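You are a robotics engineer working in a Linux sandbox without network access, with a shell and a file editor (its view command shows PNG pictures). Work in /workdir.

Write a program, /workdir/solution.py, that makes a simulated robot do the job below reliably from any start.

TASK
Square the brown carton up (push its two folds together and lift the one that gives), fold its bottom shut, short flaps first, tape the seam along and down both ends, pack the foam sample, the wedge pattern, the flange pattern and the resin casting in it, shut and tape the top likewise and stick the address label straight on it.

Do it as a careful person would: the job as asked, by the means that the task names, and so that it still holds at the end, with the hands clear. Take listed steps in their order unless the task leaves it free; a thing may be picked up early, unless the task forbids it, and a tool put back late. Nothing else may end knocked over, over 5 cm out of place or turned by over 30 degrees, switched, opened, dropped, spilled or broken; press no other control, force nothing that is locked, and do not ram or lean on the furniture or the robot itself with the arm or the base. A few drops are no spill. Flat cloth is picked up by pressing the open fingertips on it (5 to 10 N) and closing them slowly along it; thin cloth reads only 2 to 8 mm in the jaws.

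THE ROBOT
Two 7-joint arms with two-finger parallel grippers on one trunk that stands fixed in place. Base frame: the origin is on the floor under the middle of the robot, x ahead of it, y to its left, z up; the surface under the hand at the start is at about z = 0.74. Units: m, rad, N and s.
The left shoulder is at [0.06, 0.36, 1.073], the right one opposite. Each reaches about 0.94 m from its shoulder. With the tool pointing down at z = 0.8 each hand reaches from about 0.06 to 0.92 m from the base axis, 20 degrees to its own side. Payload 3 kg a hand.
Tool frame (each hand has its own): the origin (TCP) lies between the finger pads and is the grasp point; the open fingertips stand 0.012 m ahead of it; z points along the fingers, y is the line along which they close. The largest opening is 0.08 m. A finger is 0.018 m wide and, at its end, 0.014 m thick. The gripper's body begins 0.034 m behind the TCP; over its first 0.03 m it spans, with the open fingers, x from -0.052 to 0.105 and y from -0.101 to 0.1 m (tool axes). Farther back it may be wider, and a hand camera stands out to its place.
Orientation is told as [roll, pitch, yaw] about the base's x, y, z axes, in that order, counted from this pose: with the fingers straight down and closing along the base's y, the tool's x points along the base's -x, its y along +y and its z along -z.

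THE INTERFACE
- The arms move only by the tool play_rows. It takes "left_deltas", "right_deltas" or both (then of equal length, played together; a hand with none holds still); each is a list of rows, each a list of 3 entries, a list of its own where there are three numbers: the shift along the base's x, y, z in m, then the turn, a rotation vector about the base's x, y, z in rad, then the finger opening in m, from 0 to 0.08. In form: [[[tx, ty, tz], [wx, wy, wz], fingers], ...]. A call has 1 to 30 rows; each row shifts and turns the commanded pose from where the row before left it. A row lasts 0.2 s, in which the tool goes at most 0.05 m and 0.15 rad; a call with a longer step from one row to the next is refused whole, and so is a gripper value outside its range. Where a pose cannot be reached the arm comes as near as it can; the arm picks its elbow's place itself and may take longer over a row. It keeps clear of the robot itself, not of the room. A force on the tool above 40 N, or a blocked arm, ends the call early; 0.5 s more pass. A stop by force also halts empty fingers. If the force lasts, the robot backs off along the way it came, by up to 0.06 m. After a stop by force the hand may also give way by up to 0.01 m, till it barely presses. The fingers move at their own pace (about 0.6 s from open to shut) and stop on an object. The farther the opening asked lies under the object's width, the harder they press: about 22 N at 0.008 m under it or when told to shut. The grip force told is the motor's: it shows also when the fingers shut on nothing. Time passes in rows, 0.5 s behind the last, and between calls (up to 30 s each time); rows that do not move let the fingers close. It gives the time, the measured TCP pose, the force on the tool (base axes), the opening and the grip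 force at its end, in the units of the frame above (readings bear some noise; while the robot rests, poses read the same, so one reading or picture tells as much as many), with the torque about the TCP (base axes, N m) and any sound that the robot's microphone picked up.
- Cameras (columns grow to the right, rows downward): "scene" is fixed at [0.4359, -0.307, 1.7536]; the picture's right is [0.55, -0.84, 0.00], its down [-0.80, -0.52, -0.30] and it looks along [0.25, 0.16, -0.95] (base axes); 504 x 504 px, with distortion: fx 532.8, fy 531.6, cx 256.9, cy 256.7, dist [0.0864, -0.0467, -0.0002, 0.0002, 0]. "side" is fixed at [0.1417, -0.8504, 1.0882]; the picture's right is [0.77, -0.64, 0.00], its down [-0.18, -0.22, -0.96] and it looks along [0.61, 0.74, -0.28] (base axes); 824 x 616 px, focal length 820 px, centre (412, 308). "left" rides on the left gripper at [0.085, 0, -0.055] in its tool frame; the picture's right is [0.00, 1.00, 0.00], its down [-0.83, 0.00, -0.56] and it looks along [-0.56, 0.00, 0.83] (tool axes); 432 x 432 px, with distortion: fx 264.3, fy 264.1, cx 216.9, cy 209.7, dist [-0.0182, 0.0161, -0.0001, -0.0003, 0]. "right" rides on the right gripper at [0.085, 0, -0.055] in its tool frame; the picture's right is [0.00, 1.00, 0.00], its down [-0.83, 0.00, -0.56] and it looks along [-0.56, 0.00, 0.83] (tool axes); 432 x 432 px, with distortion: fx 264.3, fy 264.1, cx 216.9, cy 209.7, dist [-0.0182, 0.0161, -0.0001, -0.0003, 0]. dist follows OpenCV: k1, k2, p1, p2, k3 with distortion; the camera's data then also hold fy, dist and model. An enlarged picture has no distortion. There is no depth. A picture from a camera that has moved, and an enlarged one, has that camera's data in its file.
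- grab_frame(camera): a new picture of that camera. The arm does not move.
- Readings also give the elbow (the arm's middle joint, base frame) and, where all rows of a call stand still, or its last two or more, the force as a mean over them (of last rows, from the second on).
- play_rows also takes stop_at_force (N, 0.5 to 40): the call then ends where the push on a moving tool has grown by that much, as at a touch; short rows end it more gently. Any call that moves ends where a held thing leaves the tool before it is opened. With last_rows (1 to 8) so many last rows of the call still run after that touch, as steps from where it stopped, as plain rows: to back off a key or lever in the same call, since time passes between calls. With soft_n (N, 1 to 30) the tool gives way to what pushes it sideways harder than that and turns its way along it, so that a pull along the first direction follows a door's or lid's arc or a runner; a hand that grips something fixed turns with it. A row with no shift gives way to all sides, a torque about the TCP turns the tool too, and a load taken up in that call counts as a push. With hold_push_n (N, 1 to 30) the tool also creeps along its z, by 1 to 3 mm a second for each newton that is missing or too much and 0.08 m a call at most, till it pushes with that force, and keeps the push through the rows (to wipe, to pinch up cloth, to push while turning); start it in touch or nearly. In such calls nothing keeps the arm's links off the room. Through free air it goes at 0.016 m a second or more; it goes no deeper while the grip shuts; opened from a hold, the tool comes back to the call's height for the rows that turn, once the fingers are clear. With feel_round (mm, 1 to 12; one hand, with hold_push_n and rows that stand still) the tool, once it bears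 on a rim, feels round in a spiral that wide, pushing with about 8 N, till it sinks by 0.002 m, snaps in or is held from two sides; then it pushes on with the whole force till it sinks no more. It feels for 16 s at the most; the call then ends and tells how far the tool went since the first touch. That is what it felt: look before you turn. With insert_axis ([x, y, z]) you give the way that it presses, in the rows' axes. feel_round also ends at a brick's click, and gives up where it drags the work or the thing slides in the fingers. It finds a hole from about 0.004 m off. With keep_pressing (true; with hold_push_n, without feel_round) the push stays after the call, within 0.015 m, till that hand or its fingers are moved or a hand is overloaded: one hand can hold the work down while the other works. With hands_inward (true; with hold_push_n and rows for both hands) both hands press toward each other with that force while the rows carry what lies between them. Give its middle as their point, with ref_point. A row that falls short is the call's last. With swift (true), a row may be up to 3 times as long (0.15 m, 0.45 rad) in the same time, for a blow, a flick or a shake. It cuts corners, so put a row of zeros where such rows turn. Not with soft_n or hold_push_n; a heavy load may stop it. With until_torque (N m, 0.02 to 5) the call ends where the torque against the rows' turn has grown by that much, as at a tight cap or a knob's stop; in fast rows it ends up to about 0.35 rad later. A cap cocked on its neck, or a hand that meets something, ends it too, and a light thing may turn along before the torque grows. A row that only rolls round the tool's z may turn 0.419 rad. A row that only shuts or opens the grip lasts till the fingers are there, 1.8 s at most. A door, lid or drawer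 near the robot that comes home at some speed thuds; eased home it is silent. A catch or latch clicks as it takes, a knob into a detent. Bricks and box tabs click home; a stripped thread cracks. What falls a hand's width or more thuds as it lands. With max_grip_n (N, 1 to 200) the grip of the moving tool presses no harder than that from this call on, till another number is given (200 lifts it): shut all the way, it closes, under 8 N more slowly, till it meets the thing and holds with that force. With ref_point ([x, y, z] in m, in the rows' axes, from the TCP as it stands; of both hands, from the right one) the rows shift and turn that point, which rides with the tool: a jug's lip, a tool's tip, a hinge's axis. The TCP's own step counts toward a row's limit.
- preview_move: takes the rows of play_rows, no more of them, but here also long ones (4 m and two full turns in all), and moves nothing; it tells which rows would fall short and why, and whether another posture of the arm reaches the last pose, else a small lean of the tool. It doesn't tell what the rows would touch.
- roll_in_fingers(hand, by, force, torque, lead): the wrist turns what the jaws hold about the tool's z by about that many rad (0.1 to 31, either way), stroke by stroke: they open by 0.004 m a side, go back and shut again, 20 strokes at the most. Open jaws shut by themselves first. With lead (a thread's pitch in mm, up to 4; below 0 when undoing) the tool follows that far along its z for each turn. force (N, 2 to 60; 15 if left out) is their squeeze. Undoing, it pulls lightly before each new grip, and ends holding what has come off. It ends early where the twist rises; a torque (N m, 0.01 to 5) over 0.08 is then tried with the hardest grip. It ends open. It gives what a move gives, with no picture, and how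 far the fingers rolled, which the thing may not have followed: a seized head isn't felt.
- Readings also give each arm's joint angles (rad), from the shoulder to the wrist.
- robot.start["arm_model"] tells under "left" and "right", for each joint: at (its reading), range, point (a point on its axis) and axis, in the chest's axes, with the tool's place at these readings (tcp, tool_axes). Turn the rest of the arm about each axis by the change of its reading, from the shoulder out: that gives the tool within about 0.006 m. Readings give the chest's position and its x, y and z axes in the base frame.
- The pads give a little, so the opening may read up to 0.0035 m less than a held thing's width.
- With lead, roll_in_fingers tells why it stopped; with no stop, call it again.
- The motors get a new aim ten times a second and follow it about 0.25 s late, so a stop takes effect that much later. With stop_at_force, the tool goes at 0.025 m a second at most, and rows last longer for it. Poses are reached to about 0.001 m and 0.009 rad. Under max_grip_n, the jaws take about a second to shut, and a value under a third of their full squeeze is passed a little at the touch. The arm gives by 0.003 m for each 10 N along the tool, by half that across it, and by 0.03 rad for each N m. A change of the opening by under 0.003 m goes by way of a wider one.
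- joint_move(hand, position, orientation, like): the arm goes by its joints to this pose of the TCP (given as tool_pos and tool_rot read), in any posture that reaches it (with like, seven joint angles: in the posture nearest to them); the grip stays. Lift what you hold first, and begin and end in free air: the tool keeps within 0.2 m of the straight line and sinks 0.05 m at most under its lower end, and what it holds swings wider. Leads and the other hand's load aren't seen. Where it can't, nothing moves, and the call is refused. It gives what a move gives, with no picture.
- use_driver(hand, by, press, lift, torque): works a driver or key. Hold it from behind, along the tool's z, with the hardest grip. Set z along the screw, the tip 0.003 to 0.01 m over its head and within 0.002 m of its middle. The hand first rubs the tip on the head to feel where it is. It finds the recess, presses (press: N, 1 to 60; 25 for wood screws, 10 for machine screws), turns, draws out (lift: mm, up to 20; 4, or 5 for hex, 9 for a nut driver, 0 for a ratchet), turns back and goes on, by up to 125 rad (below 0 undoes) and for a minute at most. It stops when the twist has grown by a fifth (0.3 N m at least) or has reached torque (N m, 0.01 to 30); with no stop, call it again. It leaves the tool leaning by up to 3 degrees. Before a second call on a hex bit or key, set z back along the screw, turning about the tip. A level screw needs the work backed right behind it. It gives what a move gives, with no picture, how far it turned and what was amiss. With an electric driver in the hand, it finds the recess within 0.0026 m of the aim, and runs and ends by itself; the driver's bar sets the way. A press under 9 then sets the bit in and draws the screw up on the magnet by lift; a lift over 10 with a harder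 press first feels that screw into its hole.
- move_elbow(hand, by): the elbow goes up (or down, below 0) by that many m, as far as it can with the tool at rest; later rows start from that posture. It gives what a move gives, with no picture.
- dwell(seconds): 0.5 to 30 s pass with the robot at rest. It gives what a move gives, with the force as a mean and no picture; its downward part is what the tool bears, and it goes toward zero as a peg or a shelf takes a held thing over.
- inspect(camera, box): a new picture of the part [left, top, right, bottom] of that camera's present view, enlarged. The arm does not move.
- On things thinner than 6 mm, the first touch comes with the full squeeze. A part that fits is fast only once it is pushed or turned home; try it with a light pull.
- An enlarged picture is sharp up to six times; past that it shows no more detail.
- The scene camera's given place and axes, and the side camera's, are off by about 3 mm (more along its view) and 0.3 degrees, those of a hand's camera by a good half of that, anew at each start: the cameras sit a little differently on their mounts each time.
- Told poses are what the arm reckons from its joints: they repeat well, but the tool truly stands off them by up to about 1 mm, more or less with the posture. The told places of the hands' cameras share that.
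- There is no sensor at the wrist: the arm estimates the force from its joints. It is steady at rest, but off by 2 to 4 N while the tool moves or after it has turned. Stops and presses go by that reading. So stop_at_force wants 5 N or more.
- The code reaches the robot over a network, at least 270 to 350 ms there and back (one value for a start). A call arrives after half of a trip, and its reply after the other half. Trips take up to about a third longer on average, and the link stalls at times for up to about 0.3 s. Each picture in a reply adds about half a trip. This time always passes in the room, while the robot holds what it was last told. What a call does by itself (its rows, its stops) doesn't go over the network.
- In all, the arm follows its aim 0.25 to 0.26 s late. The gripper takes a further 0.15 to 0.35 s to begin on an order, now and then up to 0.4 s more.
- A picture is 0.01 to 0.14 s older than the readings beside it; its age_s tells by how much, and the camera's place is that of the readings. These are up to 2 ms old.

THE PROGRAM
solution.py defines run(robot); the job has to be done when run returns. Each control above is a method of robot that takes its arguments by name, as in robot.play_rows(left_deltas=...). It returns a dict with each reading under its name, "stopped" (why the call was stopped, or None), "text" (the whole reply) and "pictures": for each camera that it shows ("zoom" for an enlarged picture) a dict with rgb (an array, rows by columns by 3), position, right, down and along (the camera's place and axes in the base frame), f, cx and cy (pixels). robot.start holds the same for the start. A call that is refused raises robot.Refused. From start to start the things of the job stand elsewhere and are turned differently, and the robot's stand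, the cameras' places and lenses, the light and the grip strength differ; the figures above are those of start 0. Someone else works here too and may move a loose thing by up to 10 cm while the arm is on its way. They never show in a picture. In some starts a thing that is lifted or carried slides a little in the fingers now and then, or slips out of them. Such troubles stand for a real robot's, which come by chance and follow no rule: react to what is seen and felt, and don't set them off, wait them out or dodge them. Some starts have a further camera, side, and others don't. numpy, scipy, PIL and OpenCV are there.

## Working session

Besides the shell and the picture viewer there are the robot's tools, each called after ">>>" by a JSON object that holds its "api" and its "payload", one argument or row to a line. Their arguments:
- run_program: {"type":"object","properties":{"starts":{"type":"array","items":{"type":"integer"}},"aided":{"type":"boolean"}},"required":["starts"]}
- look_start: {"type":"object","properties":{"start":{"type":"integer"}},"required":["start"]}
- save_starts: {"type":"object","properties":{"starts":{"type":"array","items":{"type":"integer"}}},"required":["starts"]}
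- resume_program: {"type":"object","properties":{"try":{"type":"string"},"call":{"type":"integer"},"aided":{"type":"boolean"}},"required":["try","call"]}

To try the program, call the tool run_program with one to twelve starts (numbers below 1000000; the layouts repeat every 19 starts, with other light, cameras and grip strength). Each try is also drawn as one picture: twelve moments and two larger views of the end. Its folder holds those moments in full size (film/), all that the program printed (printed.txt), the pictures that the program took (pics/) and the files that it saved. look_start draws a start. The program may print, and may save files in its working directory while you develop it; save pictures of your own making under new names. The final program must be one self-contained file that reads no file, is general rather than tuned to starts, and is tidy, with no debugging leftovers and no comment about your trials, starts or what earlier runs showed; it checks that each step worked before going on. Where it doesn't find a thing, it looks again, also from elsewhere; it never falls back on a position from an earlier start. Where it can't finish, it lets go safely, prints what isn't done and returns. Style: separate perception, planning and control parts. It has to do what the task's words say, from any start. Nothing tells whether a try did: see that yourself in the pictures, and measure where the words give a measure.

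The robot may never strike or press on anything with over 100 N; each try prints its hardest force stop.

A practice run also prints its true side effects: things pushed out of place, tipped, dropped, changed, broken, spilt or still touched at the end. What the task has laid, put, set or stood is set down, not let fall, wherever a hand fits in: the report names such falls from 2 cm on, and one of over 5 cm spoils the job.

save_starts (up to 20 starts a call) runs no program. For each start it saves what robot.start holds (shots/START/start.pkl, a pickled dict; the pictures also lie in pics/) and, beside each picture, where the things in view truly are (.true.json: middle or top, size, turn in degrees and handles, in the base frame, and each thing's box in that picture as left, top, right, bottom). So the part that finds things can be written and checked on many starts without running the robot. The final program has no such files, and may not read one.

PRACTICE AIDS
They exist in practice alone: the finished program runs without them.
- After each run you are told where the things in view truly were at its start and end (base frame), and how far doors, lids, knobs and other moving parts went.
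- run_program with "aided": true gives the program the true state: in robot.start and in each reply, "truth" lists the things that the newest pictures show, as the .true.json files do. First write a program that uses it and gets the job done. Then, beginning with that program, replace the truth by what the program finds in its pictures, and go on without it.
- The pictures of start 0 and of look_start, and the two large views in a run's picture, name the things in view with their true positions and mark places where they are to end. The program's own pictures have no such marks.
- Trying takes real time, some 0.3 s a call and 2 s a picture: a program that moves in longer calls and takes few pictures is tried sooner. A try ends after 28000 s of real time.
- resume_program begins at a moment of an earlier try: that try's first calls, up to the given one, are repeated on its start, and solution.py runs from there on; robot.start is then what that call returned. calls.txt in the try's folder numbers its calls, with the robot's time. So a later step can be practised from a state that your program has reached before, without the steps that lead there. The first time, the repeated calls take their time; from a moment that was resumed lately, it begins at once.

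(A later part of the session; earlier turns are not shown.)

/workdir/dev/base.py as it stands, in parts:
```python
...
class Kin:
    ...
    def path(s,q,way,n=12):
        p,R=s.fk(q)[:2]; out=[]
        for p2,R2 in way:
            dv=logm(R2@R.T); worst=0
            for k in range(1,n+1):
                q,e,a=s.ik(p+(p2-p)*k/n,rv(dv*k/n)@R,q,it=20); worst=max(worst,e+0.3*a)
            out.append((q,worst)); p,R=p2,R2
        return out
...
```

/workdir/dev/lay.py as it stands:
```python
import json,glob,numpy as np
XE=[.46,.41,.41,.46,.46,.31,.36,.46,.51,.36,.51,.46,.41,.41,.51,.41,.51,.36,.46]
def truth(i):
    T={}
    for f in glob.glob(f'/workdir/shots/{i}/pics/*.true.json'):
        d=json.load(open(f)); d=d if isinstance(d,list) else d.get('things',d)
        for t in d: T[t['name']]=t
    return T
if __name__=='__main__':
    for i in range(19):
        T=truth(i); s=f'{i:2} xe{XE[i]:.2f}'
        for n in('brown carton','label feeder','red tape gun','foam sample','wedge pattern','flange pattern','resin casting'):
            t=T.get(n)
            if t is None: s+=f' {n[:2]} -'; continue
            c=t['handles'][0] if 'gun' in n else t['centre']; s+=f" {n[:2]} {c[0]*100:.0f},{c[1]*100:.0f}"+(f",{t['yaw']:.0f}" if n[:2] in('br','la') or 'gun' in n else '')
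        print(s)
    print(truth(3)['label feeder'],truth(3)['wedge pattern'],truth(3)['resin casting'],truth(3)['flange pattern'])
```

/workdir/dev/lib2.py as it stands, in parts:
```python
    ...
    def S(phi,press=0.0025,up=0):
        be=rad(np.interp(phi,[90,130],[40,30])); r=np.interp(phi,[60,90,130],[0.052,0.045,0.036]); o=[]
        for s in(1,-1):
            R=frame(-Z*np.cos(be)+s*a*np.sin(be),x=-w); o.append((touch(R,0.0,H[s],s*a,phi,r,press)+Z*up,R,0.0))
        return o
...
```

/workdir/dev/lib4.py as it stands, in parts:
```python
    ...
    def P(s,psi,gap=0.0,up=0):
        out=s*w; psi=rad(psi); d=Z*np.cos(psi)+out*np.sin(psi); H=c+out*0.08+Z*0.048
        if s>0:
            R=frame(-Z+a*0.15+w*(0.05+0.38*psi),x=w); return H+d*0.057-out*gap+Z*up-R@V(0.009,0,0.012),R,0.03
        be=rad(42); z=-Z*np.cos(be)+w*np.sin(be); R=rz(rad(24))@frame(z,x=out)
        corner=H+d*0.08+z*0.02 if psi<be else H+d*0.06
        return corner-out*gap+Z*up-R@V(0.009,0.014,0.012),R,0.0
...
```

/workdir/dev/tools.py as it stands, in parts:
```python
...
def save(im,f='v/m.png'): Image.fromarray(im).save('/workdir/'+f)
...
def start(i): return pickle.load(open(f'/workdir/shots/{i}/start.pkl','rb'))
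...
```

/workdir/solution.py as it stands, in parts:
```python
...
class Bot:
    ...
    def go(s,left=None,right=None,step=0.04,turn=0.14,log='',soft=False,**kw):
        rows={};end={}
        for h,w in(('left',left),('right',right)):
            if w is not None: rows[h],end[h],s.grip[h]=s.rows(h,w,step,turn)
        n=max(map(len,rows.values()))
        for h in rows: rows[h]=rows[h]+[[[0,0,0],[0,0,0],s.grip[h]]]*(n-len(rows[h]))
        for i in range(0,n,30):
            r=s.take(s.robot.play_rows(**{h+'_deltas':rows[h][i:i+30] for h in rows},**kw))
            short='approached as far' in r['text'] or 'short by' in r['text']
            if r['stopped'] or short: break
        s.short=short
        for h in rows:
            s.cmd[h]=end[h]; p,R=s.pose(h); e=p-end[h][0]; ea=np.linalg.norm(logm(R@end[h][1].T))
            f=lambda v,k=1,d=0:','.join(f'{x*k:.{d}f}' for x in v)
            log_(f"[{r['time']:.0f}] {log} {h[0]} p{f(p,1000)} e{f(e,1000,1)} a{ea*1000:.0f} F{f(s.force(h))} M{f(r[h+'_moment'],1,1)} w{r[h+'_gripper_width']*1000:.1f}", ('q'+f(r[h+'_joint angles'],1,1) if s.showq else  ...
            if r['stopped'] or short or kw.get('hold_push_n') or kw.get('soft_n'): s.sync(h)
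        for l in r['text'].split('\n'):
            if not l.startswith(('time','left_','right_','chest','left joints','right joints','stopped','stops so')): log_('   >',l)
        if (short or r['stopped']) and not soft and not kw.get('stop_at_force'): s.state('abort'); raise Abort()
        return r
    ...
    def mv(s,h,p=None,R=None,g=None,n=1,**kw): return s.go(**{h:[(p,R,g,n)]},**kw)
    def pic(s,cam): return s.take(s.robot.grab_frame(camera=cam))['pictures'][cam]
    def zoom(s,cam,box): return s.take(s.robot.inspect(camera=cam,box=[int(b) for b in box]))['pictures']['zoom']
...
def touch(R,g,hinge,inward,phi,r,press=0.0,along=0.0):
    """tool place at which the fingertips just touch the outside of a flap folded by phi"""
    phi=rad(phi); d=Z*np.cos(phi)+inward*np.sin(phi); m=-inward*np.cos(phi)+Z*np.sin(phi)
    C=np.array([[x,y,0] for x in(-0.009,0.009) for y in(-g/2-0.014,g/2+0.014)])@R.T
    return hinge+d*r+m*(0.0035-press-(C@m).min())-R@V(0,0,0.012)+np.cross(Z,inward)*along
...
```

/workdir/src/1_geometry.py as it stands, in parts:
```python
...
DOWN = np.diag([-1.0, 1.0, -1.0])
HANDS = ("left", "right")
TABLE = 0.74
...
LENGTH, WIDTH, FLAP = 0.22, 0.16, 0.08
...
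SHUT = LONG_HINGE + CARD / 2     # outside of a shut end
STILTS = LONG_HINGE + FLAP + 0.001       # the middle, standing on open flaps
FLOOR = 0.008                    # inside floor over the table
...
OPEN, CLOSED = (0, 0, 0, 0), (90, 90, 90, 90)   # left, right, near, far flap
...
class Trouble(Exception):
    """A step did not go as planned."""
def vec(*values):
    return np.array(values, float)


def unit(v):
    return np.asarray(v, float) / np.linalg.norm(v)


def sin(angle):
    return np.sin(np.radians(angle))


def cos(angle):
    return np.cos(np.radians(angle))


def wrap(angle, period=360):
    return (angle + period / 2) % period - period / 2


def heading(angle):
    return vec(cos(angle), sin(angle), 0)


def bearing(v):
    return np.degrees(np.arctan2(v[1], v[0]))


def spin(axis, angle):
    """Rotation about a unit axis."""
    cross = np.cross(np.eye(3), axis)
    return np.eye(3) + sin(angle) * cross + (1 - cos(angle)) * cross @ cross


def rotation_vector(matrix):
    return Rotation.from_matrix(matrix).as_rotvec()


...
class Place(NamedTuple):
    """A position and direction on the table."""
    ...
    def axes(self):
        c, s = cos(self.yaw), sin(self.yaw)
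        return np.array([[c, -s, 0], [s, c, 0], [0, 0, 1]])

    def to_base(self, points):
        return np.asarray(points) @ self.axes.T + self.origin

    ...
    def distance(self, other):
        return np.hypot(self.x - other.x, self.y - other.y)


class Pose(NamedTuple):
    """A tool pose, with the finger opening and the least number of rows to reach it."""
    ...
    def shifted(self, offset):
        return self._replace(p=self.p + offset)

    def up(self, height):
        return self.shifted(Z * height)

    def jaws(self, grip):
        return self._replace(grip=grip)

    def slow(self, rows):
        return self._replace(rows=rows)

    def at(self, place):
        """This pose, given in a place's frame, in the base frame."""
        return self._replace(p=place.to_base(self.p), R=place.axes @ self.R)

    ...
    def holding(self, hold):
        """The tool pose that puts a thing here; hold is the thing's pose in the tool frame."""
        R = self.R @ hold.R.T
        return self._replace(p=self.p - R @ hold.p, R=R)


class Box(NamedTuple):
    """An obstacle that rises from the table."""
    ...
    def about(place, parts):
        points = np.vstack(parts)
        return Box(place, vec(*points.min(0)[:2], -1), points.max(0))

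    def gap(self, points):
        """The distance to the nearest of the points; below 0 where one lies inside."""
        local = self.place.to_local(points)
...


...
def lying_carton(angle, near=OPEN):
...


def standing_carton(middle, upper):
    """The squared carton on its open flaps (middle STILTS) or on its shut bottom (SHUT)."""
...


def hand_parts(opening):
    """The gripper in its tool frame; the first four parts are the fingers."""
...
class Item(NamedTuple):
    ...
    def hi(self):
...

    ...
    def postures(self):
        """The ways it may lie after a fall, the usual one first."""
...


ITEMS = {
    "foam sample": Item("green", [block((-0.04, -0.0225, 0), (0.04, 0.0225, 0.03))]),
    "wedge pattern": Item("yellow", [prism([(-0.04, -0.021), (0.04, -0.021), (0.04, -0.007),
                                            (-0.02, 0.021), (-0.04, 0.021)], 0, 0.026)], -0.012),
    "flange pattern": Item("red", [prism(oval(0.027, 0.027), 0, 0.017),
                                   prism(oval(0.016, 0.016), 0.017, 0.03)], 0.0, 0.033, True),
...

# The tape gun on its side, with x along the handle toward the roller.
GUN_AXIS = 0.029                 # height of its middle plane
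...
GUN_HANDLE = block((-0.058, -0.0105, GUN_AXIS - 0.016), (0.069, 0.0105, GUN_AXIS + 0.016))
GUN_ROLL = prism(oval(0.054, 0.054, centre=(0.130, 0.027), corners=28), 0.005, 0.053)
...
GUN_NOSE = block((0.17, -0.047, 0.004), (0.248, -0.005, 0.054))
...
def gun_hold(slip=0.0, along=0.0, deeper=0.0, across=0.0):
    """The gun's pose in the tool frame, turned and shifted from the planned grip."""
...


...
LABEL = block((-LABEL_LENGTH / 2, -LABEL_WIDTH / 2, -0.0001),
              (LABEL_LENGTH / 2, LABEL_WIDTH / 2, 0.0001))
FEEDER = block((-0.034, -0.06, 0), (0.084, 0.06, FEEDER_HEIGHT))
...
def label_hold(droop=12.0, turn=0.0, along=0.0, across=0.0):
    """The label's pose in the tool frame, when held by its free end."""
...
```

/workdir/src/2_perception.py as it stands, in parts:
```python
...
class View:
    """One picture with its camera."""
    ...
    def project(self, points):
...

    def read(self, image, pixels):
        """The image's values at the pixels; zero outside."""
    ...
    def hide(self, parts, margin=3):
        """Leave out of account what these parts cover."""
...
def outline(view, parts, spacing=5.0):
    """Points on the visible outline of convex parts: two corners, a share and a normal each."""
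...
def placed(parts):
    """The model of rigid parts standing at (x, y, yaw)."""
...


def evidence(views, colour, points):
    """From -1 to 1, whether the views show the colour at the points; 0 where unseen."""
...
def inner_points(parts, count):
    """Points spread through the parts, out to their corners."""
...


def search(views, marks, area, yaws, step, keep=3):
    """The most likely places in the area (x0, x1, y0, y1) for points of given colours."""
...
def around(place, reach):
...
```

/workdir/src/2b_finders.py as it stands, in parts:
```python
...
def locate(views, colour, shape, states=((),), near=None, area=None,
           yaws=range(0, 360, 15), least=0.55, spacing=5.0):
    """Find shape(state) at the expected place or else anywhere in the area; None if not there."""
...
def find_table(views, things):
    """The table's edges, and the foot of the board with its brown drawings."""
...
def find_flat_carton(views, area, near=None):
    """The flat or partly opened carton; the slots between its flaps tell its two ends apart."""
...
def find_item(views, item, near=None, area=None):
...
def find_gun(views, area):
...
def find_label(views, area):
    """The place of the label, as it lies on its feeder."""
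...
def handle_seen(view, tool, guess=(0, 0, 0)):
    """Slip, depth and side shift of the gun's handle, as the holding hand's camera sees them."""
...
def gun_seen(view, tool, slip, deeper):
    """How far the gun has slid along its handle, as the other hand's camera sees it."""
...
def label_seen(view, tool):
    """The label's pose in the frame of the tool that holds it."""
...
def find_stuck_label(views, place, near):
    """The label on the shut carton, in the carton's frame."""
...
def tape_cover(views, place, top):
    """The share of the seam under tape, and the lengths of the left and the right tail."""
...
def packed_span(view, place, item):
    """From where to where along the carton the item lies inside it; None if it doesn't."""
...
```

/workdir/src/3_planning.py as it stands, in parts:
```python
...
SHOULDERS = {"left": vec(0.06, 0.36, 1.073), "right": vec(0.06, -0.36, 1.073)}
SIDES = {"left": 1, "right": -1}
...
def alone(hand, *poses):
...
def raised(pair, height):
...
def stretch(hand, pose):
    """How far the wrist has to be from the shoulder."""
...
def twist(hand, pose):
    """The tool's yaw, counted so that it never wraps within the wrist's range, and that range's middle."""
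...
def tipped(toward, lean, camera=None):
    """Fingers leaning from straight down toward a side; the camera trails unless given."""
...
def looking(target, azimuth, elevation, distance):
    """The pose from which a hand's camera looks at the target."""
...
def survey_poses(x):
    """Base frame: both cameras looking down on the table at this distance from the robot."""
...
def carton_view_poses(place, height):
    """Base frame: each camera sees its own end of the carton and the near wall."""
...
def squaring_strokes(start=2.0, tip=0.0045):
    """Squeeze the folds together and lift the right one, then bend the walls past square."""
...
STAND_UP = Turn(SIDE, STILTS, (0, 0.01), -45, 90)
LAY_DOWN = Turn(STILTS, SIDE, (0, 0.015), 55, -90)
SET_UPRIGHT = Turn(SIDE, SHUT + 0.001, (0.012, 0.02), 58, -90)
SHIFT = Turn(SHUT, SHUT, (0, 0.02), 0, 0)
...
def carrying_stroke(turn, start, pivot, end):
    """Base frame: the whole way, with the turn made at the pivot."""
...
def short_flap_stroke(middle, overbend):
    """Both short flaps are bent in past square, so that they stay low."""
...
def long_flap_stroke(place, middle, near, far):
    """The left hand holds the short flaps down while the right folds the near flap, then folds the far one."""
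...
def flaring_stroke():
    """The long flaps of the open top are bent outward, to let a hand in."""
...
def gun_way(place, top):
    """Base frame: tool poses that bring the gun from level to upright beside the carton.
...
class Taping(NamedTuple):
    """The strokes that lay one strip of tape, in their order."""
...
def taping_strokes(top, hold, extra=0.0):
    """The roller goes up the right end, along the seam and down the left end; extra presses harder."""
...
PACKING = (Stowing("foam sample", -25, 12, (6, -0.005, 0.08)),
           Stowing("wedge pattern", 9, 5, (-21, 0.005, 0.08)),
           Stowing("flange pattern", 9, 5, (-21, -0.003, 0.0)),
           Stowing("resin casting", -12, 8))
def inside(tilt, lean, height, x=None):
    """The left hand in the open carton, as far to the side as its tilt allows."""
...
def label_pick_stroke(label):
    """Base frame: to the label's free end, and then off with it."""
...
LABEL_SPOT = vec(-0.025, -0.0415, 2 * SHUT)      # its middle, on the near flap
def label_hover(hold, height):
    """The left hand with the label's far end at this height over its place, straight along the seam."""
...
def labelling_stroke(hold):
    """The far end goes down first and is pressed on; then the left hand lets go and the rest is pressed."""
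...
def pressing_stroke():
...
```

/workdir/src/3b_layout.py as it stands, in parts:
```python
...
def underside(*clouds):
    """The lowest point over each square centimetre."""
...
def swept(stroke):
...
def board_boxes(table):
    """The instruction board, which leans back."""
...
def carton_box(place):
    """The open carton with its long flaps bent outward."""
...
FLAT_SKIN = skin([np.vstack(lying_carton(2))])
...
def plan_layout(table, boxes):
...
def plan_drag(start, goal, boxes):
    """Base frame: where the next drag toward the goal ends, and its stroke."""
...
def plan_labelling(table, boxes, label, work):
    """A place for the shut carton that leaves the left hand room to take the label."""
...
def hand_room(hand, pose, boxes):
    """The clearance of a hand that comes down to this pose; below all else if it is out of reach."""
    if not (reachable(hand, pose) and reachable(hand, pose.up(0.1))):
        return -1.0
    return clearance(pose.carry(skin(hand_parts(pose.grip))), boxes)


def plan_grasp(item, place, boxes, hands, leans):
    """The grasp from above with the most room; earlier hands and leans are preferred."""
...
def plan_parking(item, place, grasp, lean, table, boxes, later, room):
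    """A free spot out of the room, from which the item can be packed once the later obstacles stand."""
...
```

```bash
cd /workdir; sed -i 's/reachable(hand, pose.up(0.1))/reachable(hand, pose.up(0.2))/' src/3b_layout.py
cat > src/4_control.py <<'E'


# ======================================================================
# Control: the arms
# ======================================================================

ROW_SHIFT, ROW_TURN = 0.04, 0.14


class Arms:
    """Plays strokes, and keeps track of where each hand has been told to be."""

    def __init__(self, robot):
        self.robot = robot
        self.reply = robot.start
        self.sounds = []
        self.aim = {hand: self.pose(hand).jaws(float(np.clip(self.opening(hand), 0, 0.08)))
                    for hand in HANDS}

    def pose(self, hand):
        turn = Rotation.from_euler("xyz", self.reply[f"{hand}_tool_rot"]).as_matrix()
        return Pose(np.array(self.reply[f"{hand}_tool_pos"], float), turn @ DOWN)

    def opening(self, hand):
        return self.reply[f"{hand}_gripper_width"]

    def force(self, hand):
        return np.array(self.reply[f"{hand}_ft_force"], float)

    def off_aim(self, hand, goal):
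        pose = self.pose(hand)
        return (np.linalg.norm(pose.p - goal.p) > 0.01
                or np.linalg.norm(rotation_vector(pose.R @ goal.R.T)) > 0.06)

    def trim(self, hand):
        """Count further moves from where the hand really is."""
        self.aim[hand] = self.pose(hand).jaws(self.aim[hand].grip)

    @staticmethod
    def turning(hand, start, goal):
        """Orientations on the way as a function of the share, going round the side the wrist allows."""
        if max(start.R[2, 2], goal.R[2, 2]) > -0.4:
            turn = rotation_vector(goal.R @ start.R.T)
            return lambda share: Rotation.from_rotvec(turn * share).as_matrix() @ start.R
        yaws = [twist(hand, pose)[0] for pose in (start, goal)]
        leans = [rotation_vector(spin(Z, -yaw) @ pose.R @ DOWN) for yaw, pose in zip(yaws, (start, goal))]
        return lambda share: (spin(Z, yaws[0] + share * (yaws[1] - yaws[0]))
                              @ Rotation.from_rotvec(leans[0] + share * (leans[1] - leans[0])).as_matrix() @ DOWN)

    def rows_to(self, goals):
        """Rows that take the hands to their goals together."""
        ways = {hand: self.turning(hand, self.aim[hand], goal) for hand, goal in goals.items()}
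        count = max(max(goal.rows, np.linalg.norm(goal.p - self.aim[hand].p) / ROW_SHIFT,
                        *(np.linalg.norm(rotation_vector(ways[hand](s + 0.01) @ ways[hand](s).T)) * 100 / ROW_TURN
                          for s in (0, 0.5, 0.99))) for hand, goal in goals.items())
        count = int(np.ceil(count - 1e-6))
        rows = {}
        for hand, goal in goals.items():
            grip = float(self.aim[hand].grip if goal.grip is None else goal.grip)
            shift = ((goal.p - self.aim[hand].p) / count).tolist()
            turns = [ways[hand](share) for share in np.linspace(0, 1, count + 1)]
            rows[hand] = [[shift, rotation_vector(b @ a.T).tolist(), grip] for a, b in zip(turns, turns[1:])]
            self.aim[hand] = Pose(goal.p, goal.R, grip)
        return rows

    def play(self, stroke, **options):
        """Play a stroke in the base frame; raise Trouble if it is stopped or falls short."""
        hands = [hand for index, hand in enumerate(HANDS) if any(pair[index] for pair in stroke)]
        rows = {hand: [] for hand in hands}
        for pair in stroke:
            goals = {hand: pose or self.aim[hand] for hand, pose in zip(HANDS, pair) if hand in hands}
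            for hand, more in self.rows_to(goals).items():
                rows[hand] += more
        self.sounds = []
        for first in range(0, len(rows[hands[0]]), 30):
            part = {hand: rows[hand][first:first + 30] for hand in hands}
            self.reply = self.robot.play_rows(**{f"{hand}_deltas": part[hand] for hand in hands}, **options)
            for line in re.findall(r"heard:(.*)", self.reply["text"]):
                self.sounds += re.findall(r"\w+", line)
            if self.reply["stopped"] or "short by" in self.reply["text"]:
                row = re.search(r"row (\d+)", self.reply["stopped"] or "")
                for hand in hands:
                    last = min(int(row.group(1)), len(part[hand])) if row else len(part[hand])
                    self.aim[hand] = self.pose(hand).jaws(part[hand][last - 1][2])
                raise Trouble(self.reply["stopped"] or "a pose is out of reach")

    def move(self, hand, *poses):
        self.play(alone(hand, *poses))

    def try_play(self, stroke, **options):
        try:
            self.play(stroke, **options)
        except Trouble:
            return False
        return True

    def feel(self, hand, *poses):
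        """Move slowly through the poses, but no farther than to a touch."""
        try:
            self.play(alone(hand, *poses), stop_at_force=8)
        except Trouble as trouble:
            if "changed by" not in str(trouble):
                raise

    def travel(self, pair):
        """Go through free air, rising early, and end with elbow and wrist in a plain posture."""
        halfway = tuple(goal and Pose(self.aim[hand].p + (goal.p - self.aim[hand].p)
                                      * (0.35, 0.35, 0.8 if goal.p[2] > self.aim[hand].p[2] else 0.1),
                                      self.turning(hand, self.aim[hand], goal)(0.3))
                        for hand, goal in zip(HANDS, pair))
        self.try_play([halfway, pair])
        for hand, goal in zip(HANDS, pair):
            joints = self.reply[f"{hand}_joint angles"]
            if goal and (self.off_aim(hand, goal) or abs(joints[2]) > 0.9 or abs(joints[4]) > 0.9):
                self.reposture(hand, goal)

    def reposture(self, hand, goal):
        azimuth = bearing(goal.p - SHOULDERS[hand])
        turns = np.radians([-azimuth, twist(hand, goal)[0] - azimuth]) * SIDES[hand]
        try:
            self.reply = self.robot.joint_move(
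                hand=hand, position=goal.p.tolist(), like=[turns[0], 0.0, 0.0, 2.1, 0.0, 1.0, turns[1]],
                orientation=Rotation.from_matrix(goal.R @ DOWN).as_euler("xyz").tolist())
        except self.robot.Refused:
            pass
        self.trim(hand)
        if self.off_aim(hand, goal):
            raise Trouble(f"the {hand} hand can't get into place")

    def back_off(self):
        """Take both hands off whatever they touch, and up."""
        for hand in HANDS:
            pose = self.aim[hand]
            away = Z if pose.R[2, 2] < -0.85 else unit(0.5 * Z - pose.R[:, 2])
            self.try_play(alone(hand, pose.shifted(0.03 * away).slow(4)))
        for hand in HANDS:
            pose = self.aim[hand]
            inward = unit((SHOULDERS[hand] - pose.p) * (1, 1, 0)) * 0.04 * (stretch(hand, pose) > 0.62)
            rise = max(1.07 - pose.p[2], 0.06)
            self.try_play(alone(hand, pose.up(0.6 * rise).slow(8), pose.up(rise).shifted(inward).slow(4)))

    def picture(self, hand):
        reply = self.robot.grab_frame(camera=hand)
        return reply["pictures"][hand]
E
cat > src/5_job.py <<'E'


# ======================================================================
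# The job
# ======================================================================

ATTEMPTS = 4
WHOLE_TABLE = (0.3, 1.0, -0.62, 0.36)
SHORT_FOLDED, ALL_FOLDED = (68, 68, 0, 0), (88, 88, 45, 45)
FLARED = (0, 0, -31, -24)


class Job:
    """The steps.  Each begins by looking at how things stand, so that it can be tried again."""

    def __init__(self, robot):
        self.arms = Arms(robot)
        self.white = {}
        self.table = self.layout = self.carton = self.label = self.gun = self.gun_home = None
        self.items = {}              # name: shape and place of what is still on the table
        self.carried = None          # hand and pose at which the item in it was taken
        self.handle = None           # the gun's handle as seen when it was taken

    def steps(self):
        packing = [(f"pack the {stowing.name}", lambda stowing=stowing: self.pack(stowing))
                   for stowing in PACKING]
        return [("find the things", self.survey),
                ("make room for the carton", self.make_room),
                ("square the carton up", self.square_up),
                ("stand the carton bottom up", self.stand_up),
                ("fold the bottom shut", lambda: self.fold_flaps(STILTS)),
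                ("tape the bottom", lambda: self.tape(STILTS)),
                ("turn the carton upright", self.turn_upright),
                ("open the top wide", self.flare),
                *packing,
                ("fold the top shut", lambda: self.fold_flaps(SHUT)),
                ("tape the top", lambda: self.tape(SHUT)),
                ("stick the label on", self.stick_label),
                ("press the label down and check it", self.check_label)]

    def run(self):
        steps = self.steps()
        while steps and self.attempt(*steps[0]):
            steps.pop(0)
        print("Not done: " + "; ".join(name for name, _ in steps) if steps else "All done.")

    def attempt(self, name, step):
        for _ in range(ATTEMPTS):
            try:
                step()
                return True
            except (Trouble, self.arms.robot.Refused) as trouble:
                print(f"Could not {name}: {trouble}")
                self.let_go()
        return False

    def let_go(self):
        """Take the hands clear and put down what they hold."""
        try:
            self.arms.back_off()
            if self.handle is not None and self.arms.opening("right") > 0.012:
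                self.arms.travel((survey_poses(0.55)[0], None))
                self.return_gun()
            if self.carried and self.arms.opening(self.carried[0]) > 0.012:
                self.put_down(*self.carried)
        except (Trouble, self.arms.robot.Refused) as trouble:
            print(f"Could not let go as planned: {trouble}")
            self.arms.back_off()
        if self.arms.opening("right") < 0.012:
            self.handle = None
        self.carried = None

    # ---- Looking ----

    def look(self, *hands):
        views = []
        for hand in hands or HANDS:
            view = View(self.arms.picture(hand), self.white.get(hand))
            for other in HANDS:
                parts = hand_parts(self.arms.opening(other))[:4 if other == hand else None]
                view.hide([self.arms.pose(other).carry(part) for part in parts])
            self.white[hand] = view.white
            self.arms.trim(hand)
            views.append(view)
        return views

    def look_over_table(self):
        views = []
        for x in (0.56, 0.76):
            self.arms.travel(survey_poses(x))
            views += self.look()
        return views

    def survey(self):
        self.white = {}
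        views = self.look_over_table()
        carton = find_flat_carton(views, (*WHOLE_TABLE[:3], 0.1))
        self.gun = self.gun_home = find_gun(views, (0.3, 1.0, -0.9, 0.0))
        self.label = find_label(views, (0.5, 1.05, -0.3, 0.35))
        items = {name: find_item(views, item, area=WHOLE_TABLE) for name, item in ITEMS.items()}
        things = {"carton": carton, "tape gun": self.gun, "label": self.label, **items}
        if not all(things.values()):
            raise Trouble("can't see the " + ", ".join(name for name in things if not things[name]))
        self.carton = carton.place
        self.items = {name: (ITEMS[name], found.place) for name, found in items.items()}
        self.table = find_table(views, placed(lying_carton(2))(self.carton)
                                + placed([GUN_HANDLE, GUN_ROLL, GUN_NOSE])(self.gun)
                                + [place.to_base(part) for item, place in self.items.values()
                                   for part in item.parts])
        self.layout = plan_layout(self.table, self.fixtures())

    def fixtures(self):
        return (board_boxes(self.table) + [Box.about(self.label, [FEEDER, LABEL])]
                + [Box.about(self.gun, [part]) for part in (GUN_HANDLE, GUN_ROLL, GUN_NOSE)])

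    def obstacles(self, but=None):
        return self.fixtures() + [Box.about(place, item.parts)
                                  for name, (item, place) in self.items.items() if name != but]

    def see_carton(self, height, *stages):
        """Look at the carton from both ends; a stage is a shape and its likely states.

        Gives the index of the stage that fits best, its state and the views.
        """
        for area in (None, around(self.carton, 0.16)):
            poses = carton_view_poses(self.carton, height)
            self.arms.travel(raised(poses, 0.05) if area else poses)
            views = self.look()
            yaws = np.arange(-45, 46, 9) + self.carton.yaw
            finds = [locate(views, "card", shape, states, self.carton, area, yaws) for shape, states in stages]
            best = max(filter(None, finds), key=lambda found: found.score, default=None)
            if best and (area or best.score > 0.7):
                self.carton = best.place
                return [found is best for found in finds].index(True), best.state, views
        raise Trouble("can't make out the carton")

    def see_flaps(self, middle, *states):
        stage = (lambda flaps: standing_carton(middle, flaps), states)
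        return self.see_carton(middle + 0.02, stage)[1:]

    def seek_item(self, name):
        """Look for an item round its last place, and then all over the table."""
        place = self.items[name][1]
        x, y = np.clip(place.x, 0.5, 0.72), np.clip(place.y, 0.0, 0.25)
        self.arms.travel((looking(vec(x, y, TABLE), -10, 75, 0.42).jaws(0.08), None))
        for views in (lambda: self.look("left"), self.look_over_table):
            seen = views()
            finds = [(find_item(seen, item, area=WHOLE_TABLE), item) for item in ITEMS[name].postures()]
            finds = [(found.score + 0.08 * (item is ITEMS[name]), item, found.place)
                     for found, item in finds if found]
            if finds:
                self.items[name] = max(finds, key=lambda find: find[0])[1:]
                return
        raise Trouble(f"can't see the {name}")

    # ---- Moving items ----

    def pick(self, name, plan):
        """Take an item up with the grasp that plan(item, place) gives; None if it gives none."""
        for _ in range(ATTEMPTS):
            item, place = self.items[name]
            grasp = plan(item, place)
            if grasp is None:
                return None
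            hand, pose = grasp.hand, grasp.pose.at(place)
            self.arms.move(hand, pose.up(0.22), pose.up(0.065))
            found = find_item(self.look(hand), item, place)
            if not found or found.place.distance(place) > 0.015 or abs(wrap(found.place.yaw - place.yaw)) > 15:
                self.arms.move(hand, pose.up(0.22))
                self.make_way(hand)
                self.seek_item(name)
                continue
            self.items[name] = item, found.place
            pose = grasp.pose.at(found.place)
            self.arms.move(hand, pose.up(0.035).slow(2), pose.slow(4), pose.jaws(0.0).slow(5))
            if abs(self.arms.opening(hand) - item.width) < 0.012:
                self.carried = hand, pose
                self.arms.move(hand, pose.jaws(0.0).up(0.03).slow(3), pose.jaws(0.0).up(0.22))
                if self.arms.opening(hand) > 0.012:
                    return grasp
            self.carried = None
            self.arms.move(hand, self.arms.aim[hand].jaws(pose.grip).slow(3), pose.up(0.22))
        raise Trouble(f"can't get hold of the {name}")

    def make_way(self, hand):
        if hand == "right":
            self.arms.travel((None, survey_poses(0.56)[1]))

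    def put_down(self, hand, pose):
        """Lower what the hand holds at this pose until it bears, and let go."""
        held = pose.jaws(0.0)
        self.arms.move(hand, held.up(0.22), held.up(0.05), held.up(0.025).slow(3))
        self.arms.feel(hand, held.up(-0.001))
        self.carried = None
        self.arms.move(hand, self.arms.aim[hand].jaws(pose.grip).slow(4), pose.up(0.04).slow(2), pose.up(0.22))
        self.make_way(hand)

    def park(self, name, beside, room):
        """Move an item to where it is out of the room and can be packed from."""
        lean = next(stowing.lean for stowing in PACKING if stowing.name == name)
        later = carton_box(self.layout.work)
        boxes = self.obstacles(name) + beside
        spots = []

        def plan(item, place):
            grasp = plan_grasp(item, place, boxes, HANDS, (0, 12, -12, 24, -24, -34))
            spots.append(plan_parking(item, place, grasp, lean, self.table, boxes, later, room))
            if grasp.hand == "right":
                self.arms.travel((looking(vec(0.55, 0.4, TABLE), 0, 72, 0.5), None))
            return grasp if spots[-1] and grasp.room > -0.02 else None

        grasp = self.pick(name, plan)
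        if grasp:
            self.put_down(grasp.hand, grasp.pose.at(spots[-1]))
            self.items[name] = self.items[name][0], spots[-1]
        return bool(grasp)

    def make_room(self):
        """Move the items that lie where the carton and the hands will be."""
        drag = plan_drag(self.carton, self.layout.squaring, self.fixtures())[1]
        room = underside(self.layout.room, swept(drag[::3]))
        flat = [Box.about(self.carton, lying_carton(2))]
        leans = {stowing.name: stowing.lean for stowing in PACKING}
        for name in 2 * sorted(self.items, key=lambda name: -self.items[name][1].y):
            item, place = self.items[name]
            boxes = self.fixtures() + carton_box(self.layout.work)
            if (Box.about(place, item.parts).gap(room) < 0.012
                    or plan_grasp(item, place, boxes, ("left",), (leans[name],)).room < 0.003):
                self.park(name, flat, room)

    # ---- The carton ----

    def see_lying_carton(self):
        """The angle to which the lying carton is opened."""
        return self.see_carton(0.04, (lying_shape, [(2,), (20,), (45,), (68,)]))[1][0]

    def still_there(self, angle):
        """Whether the cameras, close over the carton, show it where it was."""
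        points = self.carton.to_base(inner_points(lying_carton(angle), 400))
        signs = evidence(self.look(), "card", points)
        return np.sum(signs < -0.5) < 0.12 * np.sum(np.abs(signs) > 0.5)

    def square_up(self):
        goal = self.layout.squaring
        tips = iter((0.0045, 0.006, 0.0035))
        for _ in range(9):
            angle = self.see_lying_carton()
            if angle > 55:
                return
            if angle < 25 and (self.carton.distance(goal) > 0.012 or abs(wrap(self.carton.yaw - goal.yaw)) > 4):
                end, stroke = plan_drag(self.carton, goal, self.obstacles())
                self.arms.play(stroke[:1])
                if self.still_there(angle):
                    self.arms.play(stroke[1:])
                    self.carton = end
                continue
            hover, lift, bend = (at(self.carton, stroke) for stroke in
                                 squaring_strokes(angle if angle > 6 else 2, next(tips, 0.0045)))
            self.arms.play(hover)
            if self.still_there(angle) and not self.arms.try_play(lift + bend):
                self.arms.back_off()
        raise Trouble("it doesn't stay open")

    def carry(self, turn, pivot, end):
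        self.arms.play(carrying_stroke(turn, self.carton, pivot, end))
        self.carton = end

    def stand_up(self):
        standing = (lambda flaps: standing_carton(STILTS, flaps), [OPEN])
        stage, state, _ = self.see_carton(0.08, standing, (lying_shape, [(68,), (85,)]))
        if stage == 1:
            self.carton = Place(*self.carton.to_base(X * cos(state[0]) * WIDTH / 2)[:2], self.carton.yaw)
            pivot = Place(*self.layout.squaring.to_base(X * 0.03)[:2], self.layout.squaring.yaw)
            self.carry(STAND_UP, pivot, self.layout.work)
            self.see_carton(STILTS + 0.02, standing)

    def fold_flaps(self, middle):
        begun = OPEN if middle == STILTS else FLARED
        states = [begun, SHORT_FOLDED[:2] + begun[2:], ALL_FOLDED[:3] + begun[3:], ALL_FOLDED]
        flaps, _ = self.see_flaps(middle, *states)
        if min(flaps[:2]) < 40 and max(flaps[2:]) < 15:
            self.arms.play(at(self.carton, short_flap_stroke(middle, 130 if middle == STILTS else 120)))
            flaps, _ = self.see_flaps(middle, *states)
            if min(flaps[:2]) < 40:
                raise Trouble("a short flap is still up")
        if min(flaps[2:]) < 28:
            near, far = np.minimum(flaps[2:] - 3, (20, 0))
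            self.arms.play(at(self.carton, long_flap_stroke(self.carton, middle, near, far)))
            flaps, _ = self.see_flaps(middle, *states)
        if min(flaps[2:]) < 28:
            raise Trouble("a long flap is still up")

    def turn_upright(self):
        stages = [(lambda flaps: standing_carton(STILTS, flaps), [CLOSED]),
                  (lambda state: lying_carton(state[0], CLOSED), [(90,)]),
                  (lambda flaps: standing_carton(SHUT, flaps), [OPEN])]
        for _ in range(4):
            stage = self.see_carton(0.1, *stages)[0]
            if stage == 0:
                self.carry(LAY_DOWN, self.layout.turning, self.layout.turning)
            elif stage == 1:
                self.carry(SET_UPRIGHT, self.layout.turning, self.layout.work)
            else:
                return
        raise Trouble("it doesn't turn over")

    def flare(self):
        flaps, _ = self.see_flaps(SHUT, OPEN, FLARED)
        if max(flaps[2:]) > -12:
            self.arms.play(at(self.carton, flaring_stroke()))
            flaps, _ = self.see_flaps(SHUT, OPEN, FLARED)
        if max(flaps[2:]) > -12:
            raise Trouble("a long flap is still in the way")

    # ---- Taping ----

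    def take_gun(self):
        for _ in range(ATTEMPTS):
            grasp = Pose(self.gun.origin, self.gun.axes, 0.08).holding(gun_hold())
            self.arms.travel((None, grasp.shifted(-0.03 * heading(self.gun.yaw)).up(0.2)))
            gun = find_gun(self.look("right"), around(self.gun, 0.13))
            if gun is None:
                self.arms.travel((None, survey_poses(0.7)[1]))
                self.gun = find_gun(self.look("right"), (0.3, 1.0, -0.9, 0.1)) or self.gun
                continue
            self.gun = gun
            grasp = Pose(gun.origin, gun.axes, 0.08).holding(gun_hold())
            self.arms.move("right", grasp.shifted(-0.02 * heading(gun.yaw)).up(0.08))
            handle = gun.to_base(inner_points([GUN_HANDLE], 60))
            if evidence(self.look("right"), "red", handle).mean() < 0.3:
                continue
            grasp = grasp.jaws(0.05)
            self.arms.move("right", grasp.up(0.045).slow(2), grasp.slow(5), grasp.jaws(0.0).slow(5))
            if 0.016 < self.arms.opening("right") < 0.028:
                self.handle = handle_seen(self.look("right")[0], self.arms.pose("right"))
                if self.handle is not None:
                    self.arms.move("right", grasp.jaws(0.0).up(0.03).slow(4), grasp.jaws(0.0).up(0.1).slow(3))
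                    return
            self.arms.move("right", grasp.slow(3), grasp.up(0.1))
        raise Trouble("can't get hold of the tape gun")

    def gun_slip(self):
        """By how much the gun has turned and sunk in the fingers since it was taken."""
        seen = handle_seen(self.look("right")[0], self.arms.pose("right"), self.handle)
        if seen is None:
            raise Trouble("the tape gun is not in the hand")
        return (seen - self.handle)[:2]

    def return_gun(self):
        if self.arms.aim["right"].R[2, 2] > -0.9:
            top = max(self.arms.aim["right"].p[2] - TABLE - 0.22, 2 * SHUT)
            way = gun_way(self.carton, min(top, STILTS + SHUT) + 0.03)
            self.arms.move("right", *way[::-1])
        rest = Pose(self.gun_home.origin, self.gun_home.axes)
        self.arms.move("right", rest.holding(gun_hold()).up(0.1).slow(14))
        slip, deeper = self.gun_slip()
        rest = rest.holding(gun_hold(slip, 0, deeper))
        self.arms.move("right", rest.up(0.04).slow(3), rest.up(0.015).slow(3))
        self.arms.feel("right", rest.up(-0.001))
        self.gun, self.handle = self.gun_home, None
        self.arms.move("right", self.arms.aim["right"].jaws(0.05).slow(4), rest.up(0.04).slow(2), rest.up(0.2))

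    def lay_tape(self, top):
        place = self.carton
        way = gun_way(place, top)
        self.arms.move("right", way[0].slow(14), *way[1:])
        slip, deeper = self.gun_slip()
        seen = gun_seen(self.look("left")[0], self.arms.pose("right"), slip, deeper)
        along = seen[1] if seen is not None and abs(seen[1]) > 0.004 else 0.0
        hold = gun_hold(slip, along, deeper)
        strokes = Taping(*(at(place, stroke) for stroke in taping_strokes(top, hold)))
        self.arms.play(strokes.hold_flaps)
        self.arms.play(strokes.anchor)
        if "rip" not in self.arms.sounds:
            strokes = Taping(*(at(place, stroke) for stroke in taping_strokes(top, hold, 0.004)))
            self.arms.play(strokes.anchor)
        for stroke in strokes[2:]:
            self.arms.play(stroke)

    def taped(self, middle):
        flaps, views = self.see_flaps(middle, CLOSED, ALL_FOLDED)
        if min(flaps[2:]) < 80:
            return False
        seam, left, right = tape_cover(views, self.carton, middle + SHUT)
        return seam > 0.85 and min(left, right) > 0.02

    def tape(self, middle):
        if not self.taped(middle):
            self.take_gun()
            self.lay_tape(middle + SHUT)
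            self.return_gun()
            if not self.taped(middle):
                raise Trouble("the tape is not on all the way")

    # ---- Packing ----

    def look_inside(self, item):
        """Look down into the carton, take its place anew, and give the item's span in it."""
        above = Pose(vec(0, -0.03, 0.35), tipped(Y, 16, Y), 0.08)
        self.arms.move("left", above.at(self.carton))
        views = self.look()
        found = locate(views, "card", lambda flaps: standing_carton(SHUT, flaps), [FLARED], self.carton)
        if found is None:
            self.see_flaps(SHUT, FLARED)
            return self.look_inside(item)
        self.carton = found.place
        return packed_span(views[0], self.carton, item)

    def pack(self, stowing):
        name = stowing.name
        self.arms.travel((None, looking(self.carton.to_base(Z * 0.08), self.carton.yaw + 165, 45, 0.56)))
        if self.arms.aim["left"].grip < 0.08 and self.look_inside(ITEMS[name]):
            del self.items[name]
            return

        def plan(item, place):
            boxes = self.obstacles(name) + carton_box(self.carton)
            grasp = plan_grasp(item, place, boxes, ("left",), (stowing.lean,))
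            return grasp if grasp.room > -0.003 else None

        if not self.pick(name, plan):
            self.park(name, carton_box(self.carton), self.carton.to_base(FLAT_SKIN[:1]))
            raise Trouble("there was no room to take it")
        self.stow(stowing, self.items[name][0])
        if not self.look_inside(ITEMS[name]):
            raise Trouble("it is not in the carton")
        del self.items[name]

    def stow(self, stowing, item):
        """Set the item in the left hand down in the carton, and push it aside for the next."""
        def hand(tilt, lean, height, x=None):
            return inside(tilt, lean, height, x).at(self.carton)

        lean = stowing.lean
        self.arms.move("left", hand(0, lean, 0.25), hand(0, lean, 0.15), hand(0, lean, 0.11).slow(3))
        self.arms.trim("left")
        for tilt in (stowing.tilt, stowing.tilt / 2, 0):
            low = FLOOR + item.hi[2] * cos(tilt) + item.hi[1] * abs(sin(tilt))
            self.arms.move("left", hand(0, lean, low + 0.055).slow(2), hand(tilt, lean, low + 0.042).slow(4))
            self.arms.feel("left", hand(tilt, lean, low))
            if self.arms.pose("left").p[2] < TABLE + low + 0.012 or tilt == 0:
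                break
            self.arms.move("left", hand(tilt, lean, low + 0.045).slow(3))
        self.carried = None
        released = self.arms.aim["left"].jaws(self.arms.opening("left") + 0.011)
        self.arms.move("left", released.slow(4), hand(tilt, lean, max(0.072, released.p[2] - TABLE + 0.02)).slow(3))
        if stowing.push and tilt == stowing.tilt:
            tilt, x, opening = stowing.push
            lean = 5
            self.arms.move("left", hand(tilt, lean, 0.068).jaws(0.0).slow(6), hand(tilt, lean, 0.06))
            self.arms.feel("left", hand(tilt, lean, 0.038))
            if self.arms.pose("left").p[2] < TABLE + 0.046:
                upright = hand(0, lean, 0.038, x)
                self.arms.move("left", upright.slow(5), *[upright.jaws(grip).slow(2) for grip
                                                         in np.arange(0.02, opening + 0.001, 0.02)],
                               upright.jaws(max(opening - 0.03, 0)).slow(2))
        self.arms.move("left", hand(0, lean, 0.095).slow(5), hand(0, lean, 0.25))

    # ---- The label ----

    def take_label(self):
        for _ in range(ATTEMPTS):
            self.arms.travel(label_pick_stroke(self.label)[0][0])
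            label = find_label(self.look("left"), around(self.label, 0.12))
            if label is None:
                self.label = find_label(self.look_over_table(), (0.5, 1.05, -0.3, 0.35)) or self.label
                continue
            moved, self.label = label.distance(self.label) > 0.015, label
            if not moved:
                self.arms.play(sum(label_pick_stroke(label), []))
                return
        raise Trouble("can't see the label on its feeder")

    def stick_label(self):
        if self.arms.aim["left"].grip > 0:
            self.see_flaps(SHUT, CLOSED)
            place = plan_labelling(self.table, self.fixtures(), self.label, self.carton)
            if place is not self.carton:
                self.carry(SHIFT, place, place)
                self.see_flaps(SHUT, CLOSED)
            self.take_label()
        hold = label_hold()
        watch = looking(self.carton.to_base(LABEL_SPOT + Z * 0.06), self.carton.yaw + 165, 50, 0.32)
        self.arms.play([(label_hover(hold, 0.08).at(self.carton), watch.jaws(0.08))])
        for height in (0.035, 0.025):
            self.arms.move("left", label_hover(hold, height).at(self.carton).slow(4))
            hold = label_seen(self.look("right")[0], self.arms.pose("left"))
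            if hold is None:
                self.arms.move("left", self.arms.aim["left"].up(0.08))
                self.arms.aim["left"] = self.arms.aim["left"].jaws(0.03)
                raise Trouble("the label is not in the hand")
        self.arms.try_play(at(self.carton, labelling_stroke(hold))) or self.arms.back_off()

    def check_label(self):
        _, views = self.see_flaps(SHUT, CLOSED)
        label = find_stuck_label(views, self.carton, LABEL_SPOT)
        if label is None:
            self.arms.play(at(self.carton, pressing_stroke()))
            raise Trouble("the label doesn't lie flat on the top")
        if abs(label[2]) > 6:
            print(f"The label is {abs(label[2]):.0f} degrees off straight.")


def run(robot):
    Job(robot).run()
E
cat > build.sh <<'E'
#!/bin/bash
# build.sh [dev [extra.py]]
cd /workdir
cat src/1_geometry.py src/2_perception.py src/2b_finders.py src/3_planning.py src/3b_layout.py src/4_control.py src/5_job.py > /tmp/core.py
if [ "$1" = dev ]; then cat /tmp/core.py dev/hook.py $2 > solution.py; elif [ "$1" = final ]; then cp /tmp/core.py solution.py; fi
python3 -m py_compile /tmp/core.py solution.py
E
chmod +x build.sh; ./build.sh; wc /tmp/core.py
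```

```text
 1982 10295 90386 /tmp/core.py
```

```bash
cd /workdir; wc -l src/* /tmp/core.py; grep -c "^def \|^class " /tmp/core.py; grep "^def \|^class " /tmp/core.py | sort | uniq -d
```

```text
   308 src/1_geometry.py
   233 src/2_perception.py
   192 src/2b_finders.py
   428 src/3_planning.py
   172 src/3b_layout.py
   144 src/4_control.py
   505 src/5_job.py
  1982 /tmp/core.py
  3964 total
108
```

```bash
cd /workdir; cat > dev/off.py <<'E'
import sys,glob,json,time,pickle; sys.path.insert(0,'/workdir/dev')
exec(open('/tmp/core.py').read())
from lay import XE,truth
from PIL import Image
np.set_printoptions(precision=3,suppress=True,linewidth=170)
def load(f):
    f=f[:-4] if f.endswith('.png') else f
    c=json.load(open(f+'.json')); c['rgb']=np.array(Image.open(f+'.png').convert('RGB')); return c
def toolof(v):
    A=np.array([[0,1,0],[-0.829,0,-0.559],[-0.559,0,0.829]]); R=v.axes.T@A; return Pose(v.position-R@vec(0.085,0,-0.055),R)
def handview(f,opening=0.08,white=None):
    v=View(load(f),white); P=toolof(v); v.hide([P.carry(p) for p in hand_parts(opening)[:4]]); return v
def draw(v,parts,im=None,k=2,col=(0,255,255)):
    if im is None: im=cv2.resize((v.rgb*(0.6+0.4*v.clear[...,None])).astype(np.uint8),None,fx=k,fy=k,interpolation=cv2.INTER_CUBIC)
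    if parts:
        a,b,s,n=outline(v,parts,3); p=v.project(np.vstack(parts))
        for q in p[a]+s*(p[b]-p[a]): cv2.circle(im,tuple(int(round(x)) for x in (q+0.5)*k-0.5),0 if k<2 else 1,col,-1)
    return im
def sheet(ims,cols=3,f='/workdir/v/m.png'):
    h=max(i.shape[0] for i in ims); w=max(i.shape[1] for i in ims); S=np.zeros((h*((len(ims)+cols-1)//cols),w*cols,3),np.uint8)
    for k,i in enumerate(ims): S[k//cols*h:k//cols*h+i.shape[0],k%cols*w:k%cols*w+i.shape[1]]=i
    Image.fromarray(S).save(f)
E
cat > /tmp/t2.py <<'E'
exec(open('/workdir/dev/off.py').read())
out={}
for i in range(19):
    T=truth(i); d=f'/workdir/shots/{i}/pics/000_'; t0=time.time()
    hv=[handview(d+h) for h in HANDS]; sc=View(load(d+'scene')); sd=View(load(d+'side'))
    g=None
    for vs in([sd,hv[1]],[sd],[sc],[hv[1]]):
        g=g or find_gun(vs,(0.3,1.0,-0.9,-0.3))
    c=find_flat_carton(hv,(0.3,1.0,-0.62,0.1)) or find_flat_carton([sd],(0.3,1.0,-0.62,0.1)); l=find_label([hv[0]],(0.5,1.05,-0.3,0.35))
    L=T['address label']; tl=Place(*L['centre'][:2],L['yaw']+90)
    C=T.get('brown carton'); tc=Place(*C['centre'][:2],C['yaw']) if C else c.place
    items={n:Place(*T[n]['centre'][:2],T[n]['yaw']) for n in ITEMS}
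    things=placed(lying_carton(2))(tc)+(placed([GUN_HANDLE,GUN_ROLL,GUN_NOSE])(g) if g else [])+[p.to_base(x) for n,p in items.items() for x in ITEMS[n].parts]
    tb=find_table(hv,things)
    print(i,'gun',g and vec(*g),'carton',c and (vec(*c.place)-tc,round(c.score,2)),'label',l and vec(*l)-tl,'table',XE[i],vec(*tb),'%.1fs'%(time.time()-t0))
    out[i]=dict(gun=g and tuple(g),carton=tuple(tc),label=tuple(tl),items={n:tuple(p) for n,p in items.items()},table=(XE[i],tb.left,tb.back))
pickle.dump(out,open('/workdir/dev/layouts.pkl','wb'))
E
python3 /tmp/t2.py
```

```text
0 gun [  0.649  -0.609 348.745] carton (array([-0.002,  0.001, -1.036]), np.float64(0.93)) label [-0.002  0.    -0.629] table 0.46 [0.46  0.345 0.97 ] 2.4s
1 gun [ 0.554 -0.584  8.828] carton (array([0., 0., 0.]), np.float64(0.99)) label [ 0.001 -0.002 -0.159] table 0.41 [0.495 0.45  0.885] 2.9s
2 gun [ 0.704 -0.746 90.784] carton (array([-0.001,  0.   , -0.533]), np.float64(0.99)) label [-0.002 -0.    -0.394] table 0.41 [0.415 0.295 0.78 ] 2.5s
3 gun [ 0.6   -0.694 10.77 ] carton (array([ 0.   ,  0.002, -0.489]), np.float64(0.88)) label [0.006 0.001 0.208] table 0.46 [0.465 0.35  0.95 ] 3.0s
4 gun [ 0.651 -0.664 23.057] carton (array([0.001, 0.   , 0.195]), np.float64(0.99)) label [ 0.018 -0.024 89.588] table 0.46 [0.565 0.395 0.945] 2.4s
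5 gun [  0.766  -0.786 129.098] carton None label [  0.016   0.025 -90.028] table 0.31 [0.31  0.295 0.72 ] 2.4s
6 gun [ 0.486 -0.671 11.562] carton (array([-0.001, -0.003,  0.326]), np.float64(0.85)) label [ 0.012 -0.032 89.603] table 0.36 [0.365 0.295 0.805] 2.5s
7 gun [ 0.65  -0.681 19.666] carton (array([-0.001,  0.001, -0.359]), np.float64(0.85)) label [-0.005 -0.    -0.283] table 0.46 [0.465 0.345 0.95 ] 2.3s
8 gun [ 0.701 -0.668 16.73 ] carton (array([ 0.002,  0.001, -0.428]), np.float64(0.88)) label [0.006 0.001 0.679] table 0.51 [0.515 0.395 0.99 ] 2.7s
9 gun [ 0.5   -0.668  2.065] carton (array([ 0.   , -0.   ,  0.528]), np.float64(0.92)) label [-0.003 -0.002 -0.395] table 0.36 [0.365 0.345 0.84 ] 1.8s
10 gun [ 0.632 -0.703  2.807] carton (array([-0.001, -0.001, -0.467]), np.float64(0.94)) label [ 0.002 -0.001 -0.642] table 0.51 [0.51  0.35  0.965] 2.0s
11 gun [ 0.678 -0.745 30.849] carton (array([-0.007, -0.002,  0.036]), np.float64(0.99)) label [ 0.131  0.345 80.785] table 0.46 [0.455 0.3   0.95 ] 2.7s
12 gun [  0.659  -0.659 347.477] carton (array([-0.003,  0.002,  0.164]), np.float64(0.97)) label [-0.    -0.    -0.405] table 0.41 [0.41  0.35  0.875] 2.1s
13 gun [ 0.554 -0.721 10.338] carton (array([-0.001,  0.002, -0.62 ]), np.float64(0.93)) label [  0.139   0.306 128.657] table 0.41 [0.435 0.3   0.925] 3.1s
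14 gun [ 0.658 -0.691 10.244] carton (array([-0.   ,  0.002, -0.152]), np.float64(0.94)) label [-0.003  0.001  0.262] table 0.51 [0.51  0.345 1.   ] 2.5s
15 gun [ 0.521 -0.638 -2.614] carton (array([-0.001, -0.001, -0.172]), np.float64(0.99)) label [ 0.017 -0.03  90.764] table 0.41 [0.41  0.345 0.83 ] 2.3s
16 gun [ 0.652 -0.695  5.344] carton (array([ 0.001,  0.002, -1.23 ]), np.float64(0.89)) label [-0.006  0.    -0.839] table 0.51 [0.51  0.345 0.91 ] 2.0s
17 gun [ 0.525 -0.665 -1.878] carton (array([0., 0., 0.]), np.float64(0.99)) label [ 0.001 -0.004 -0.013] table 0.36 [0.5  0.4  0.77] 2.9s
18 gun [ 0.604 -0.591 10.557] carton (array([-0.004,  0.002, -0.542]), np.float64(0.81)) label [-0.006  0.003  0.108] table 0.46 [0.46 0.45 0.95] 2.3s
```

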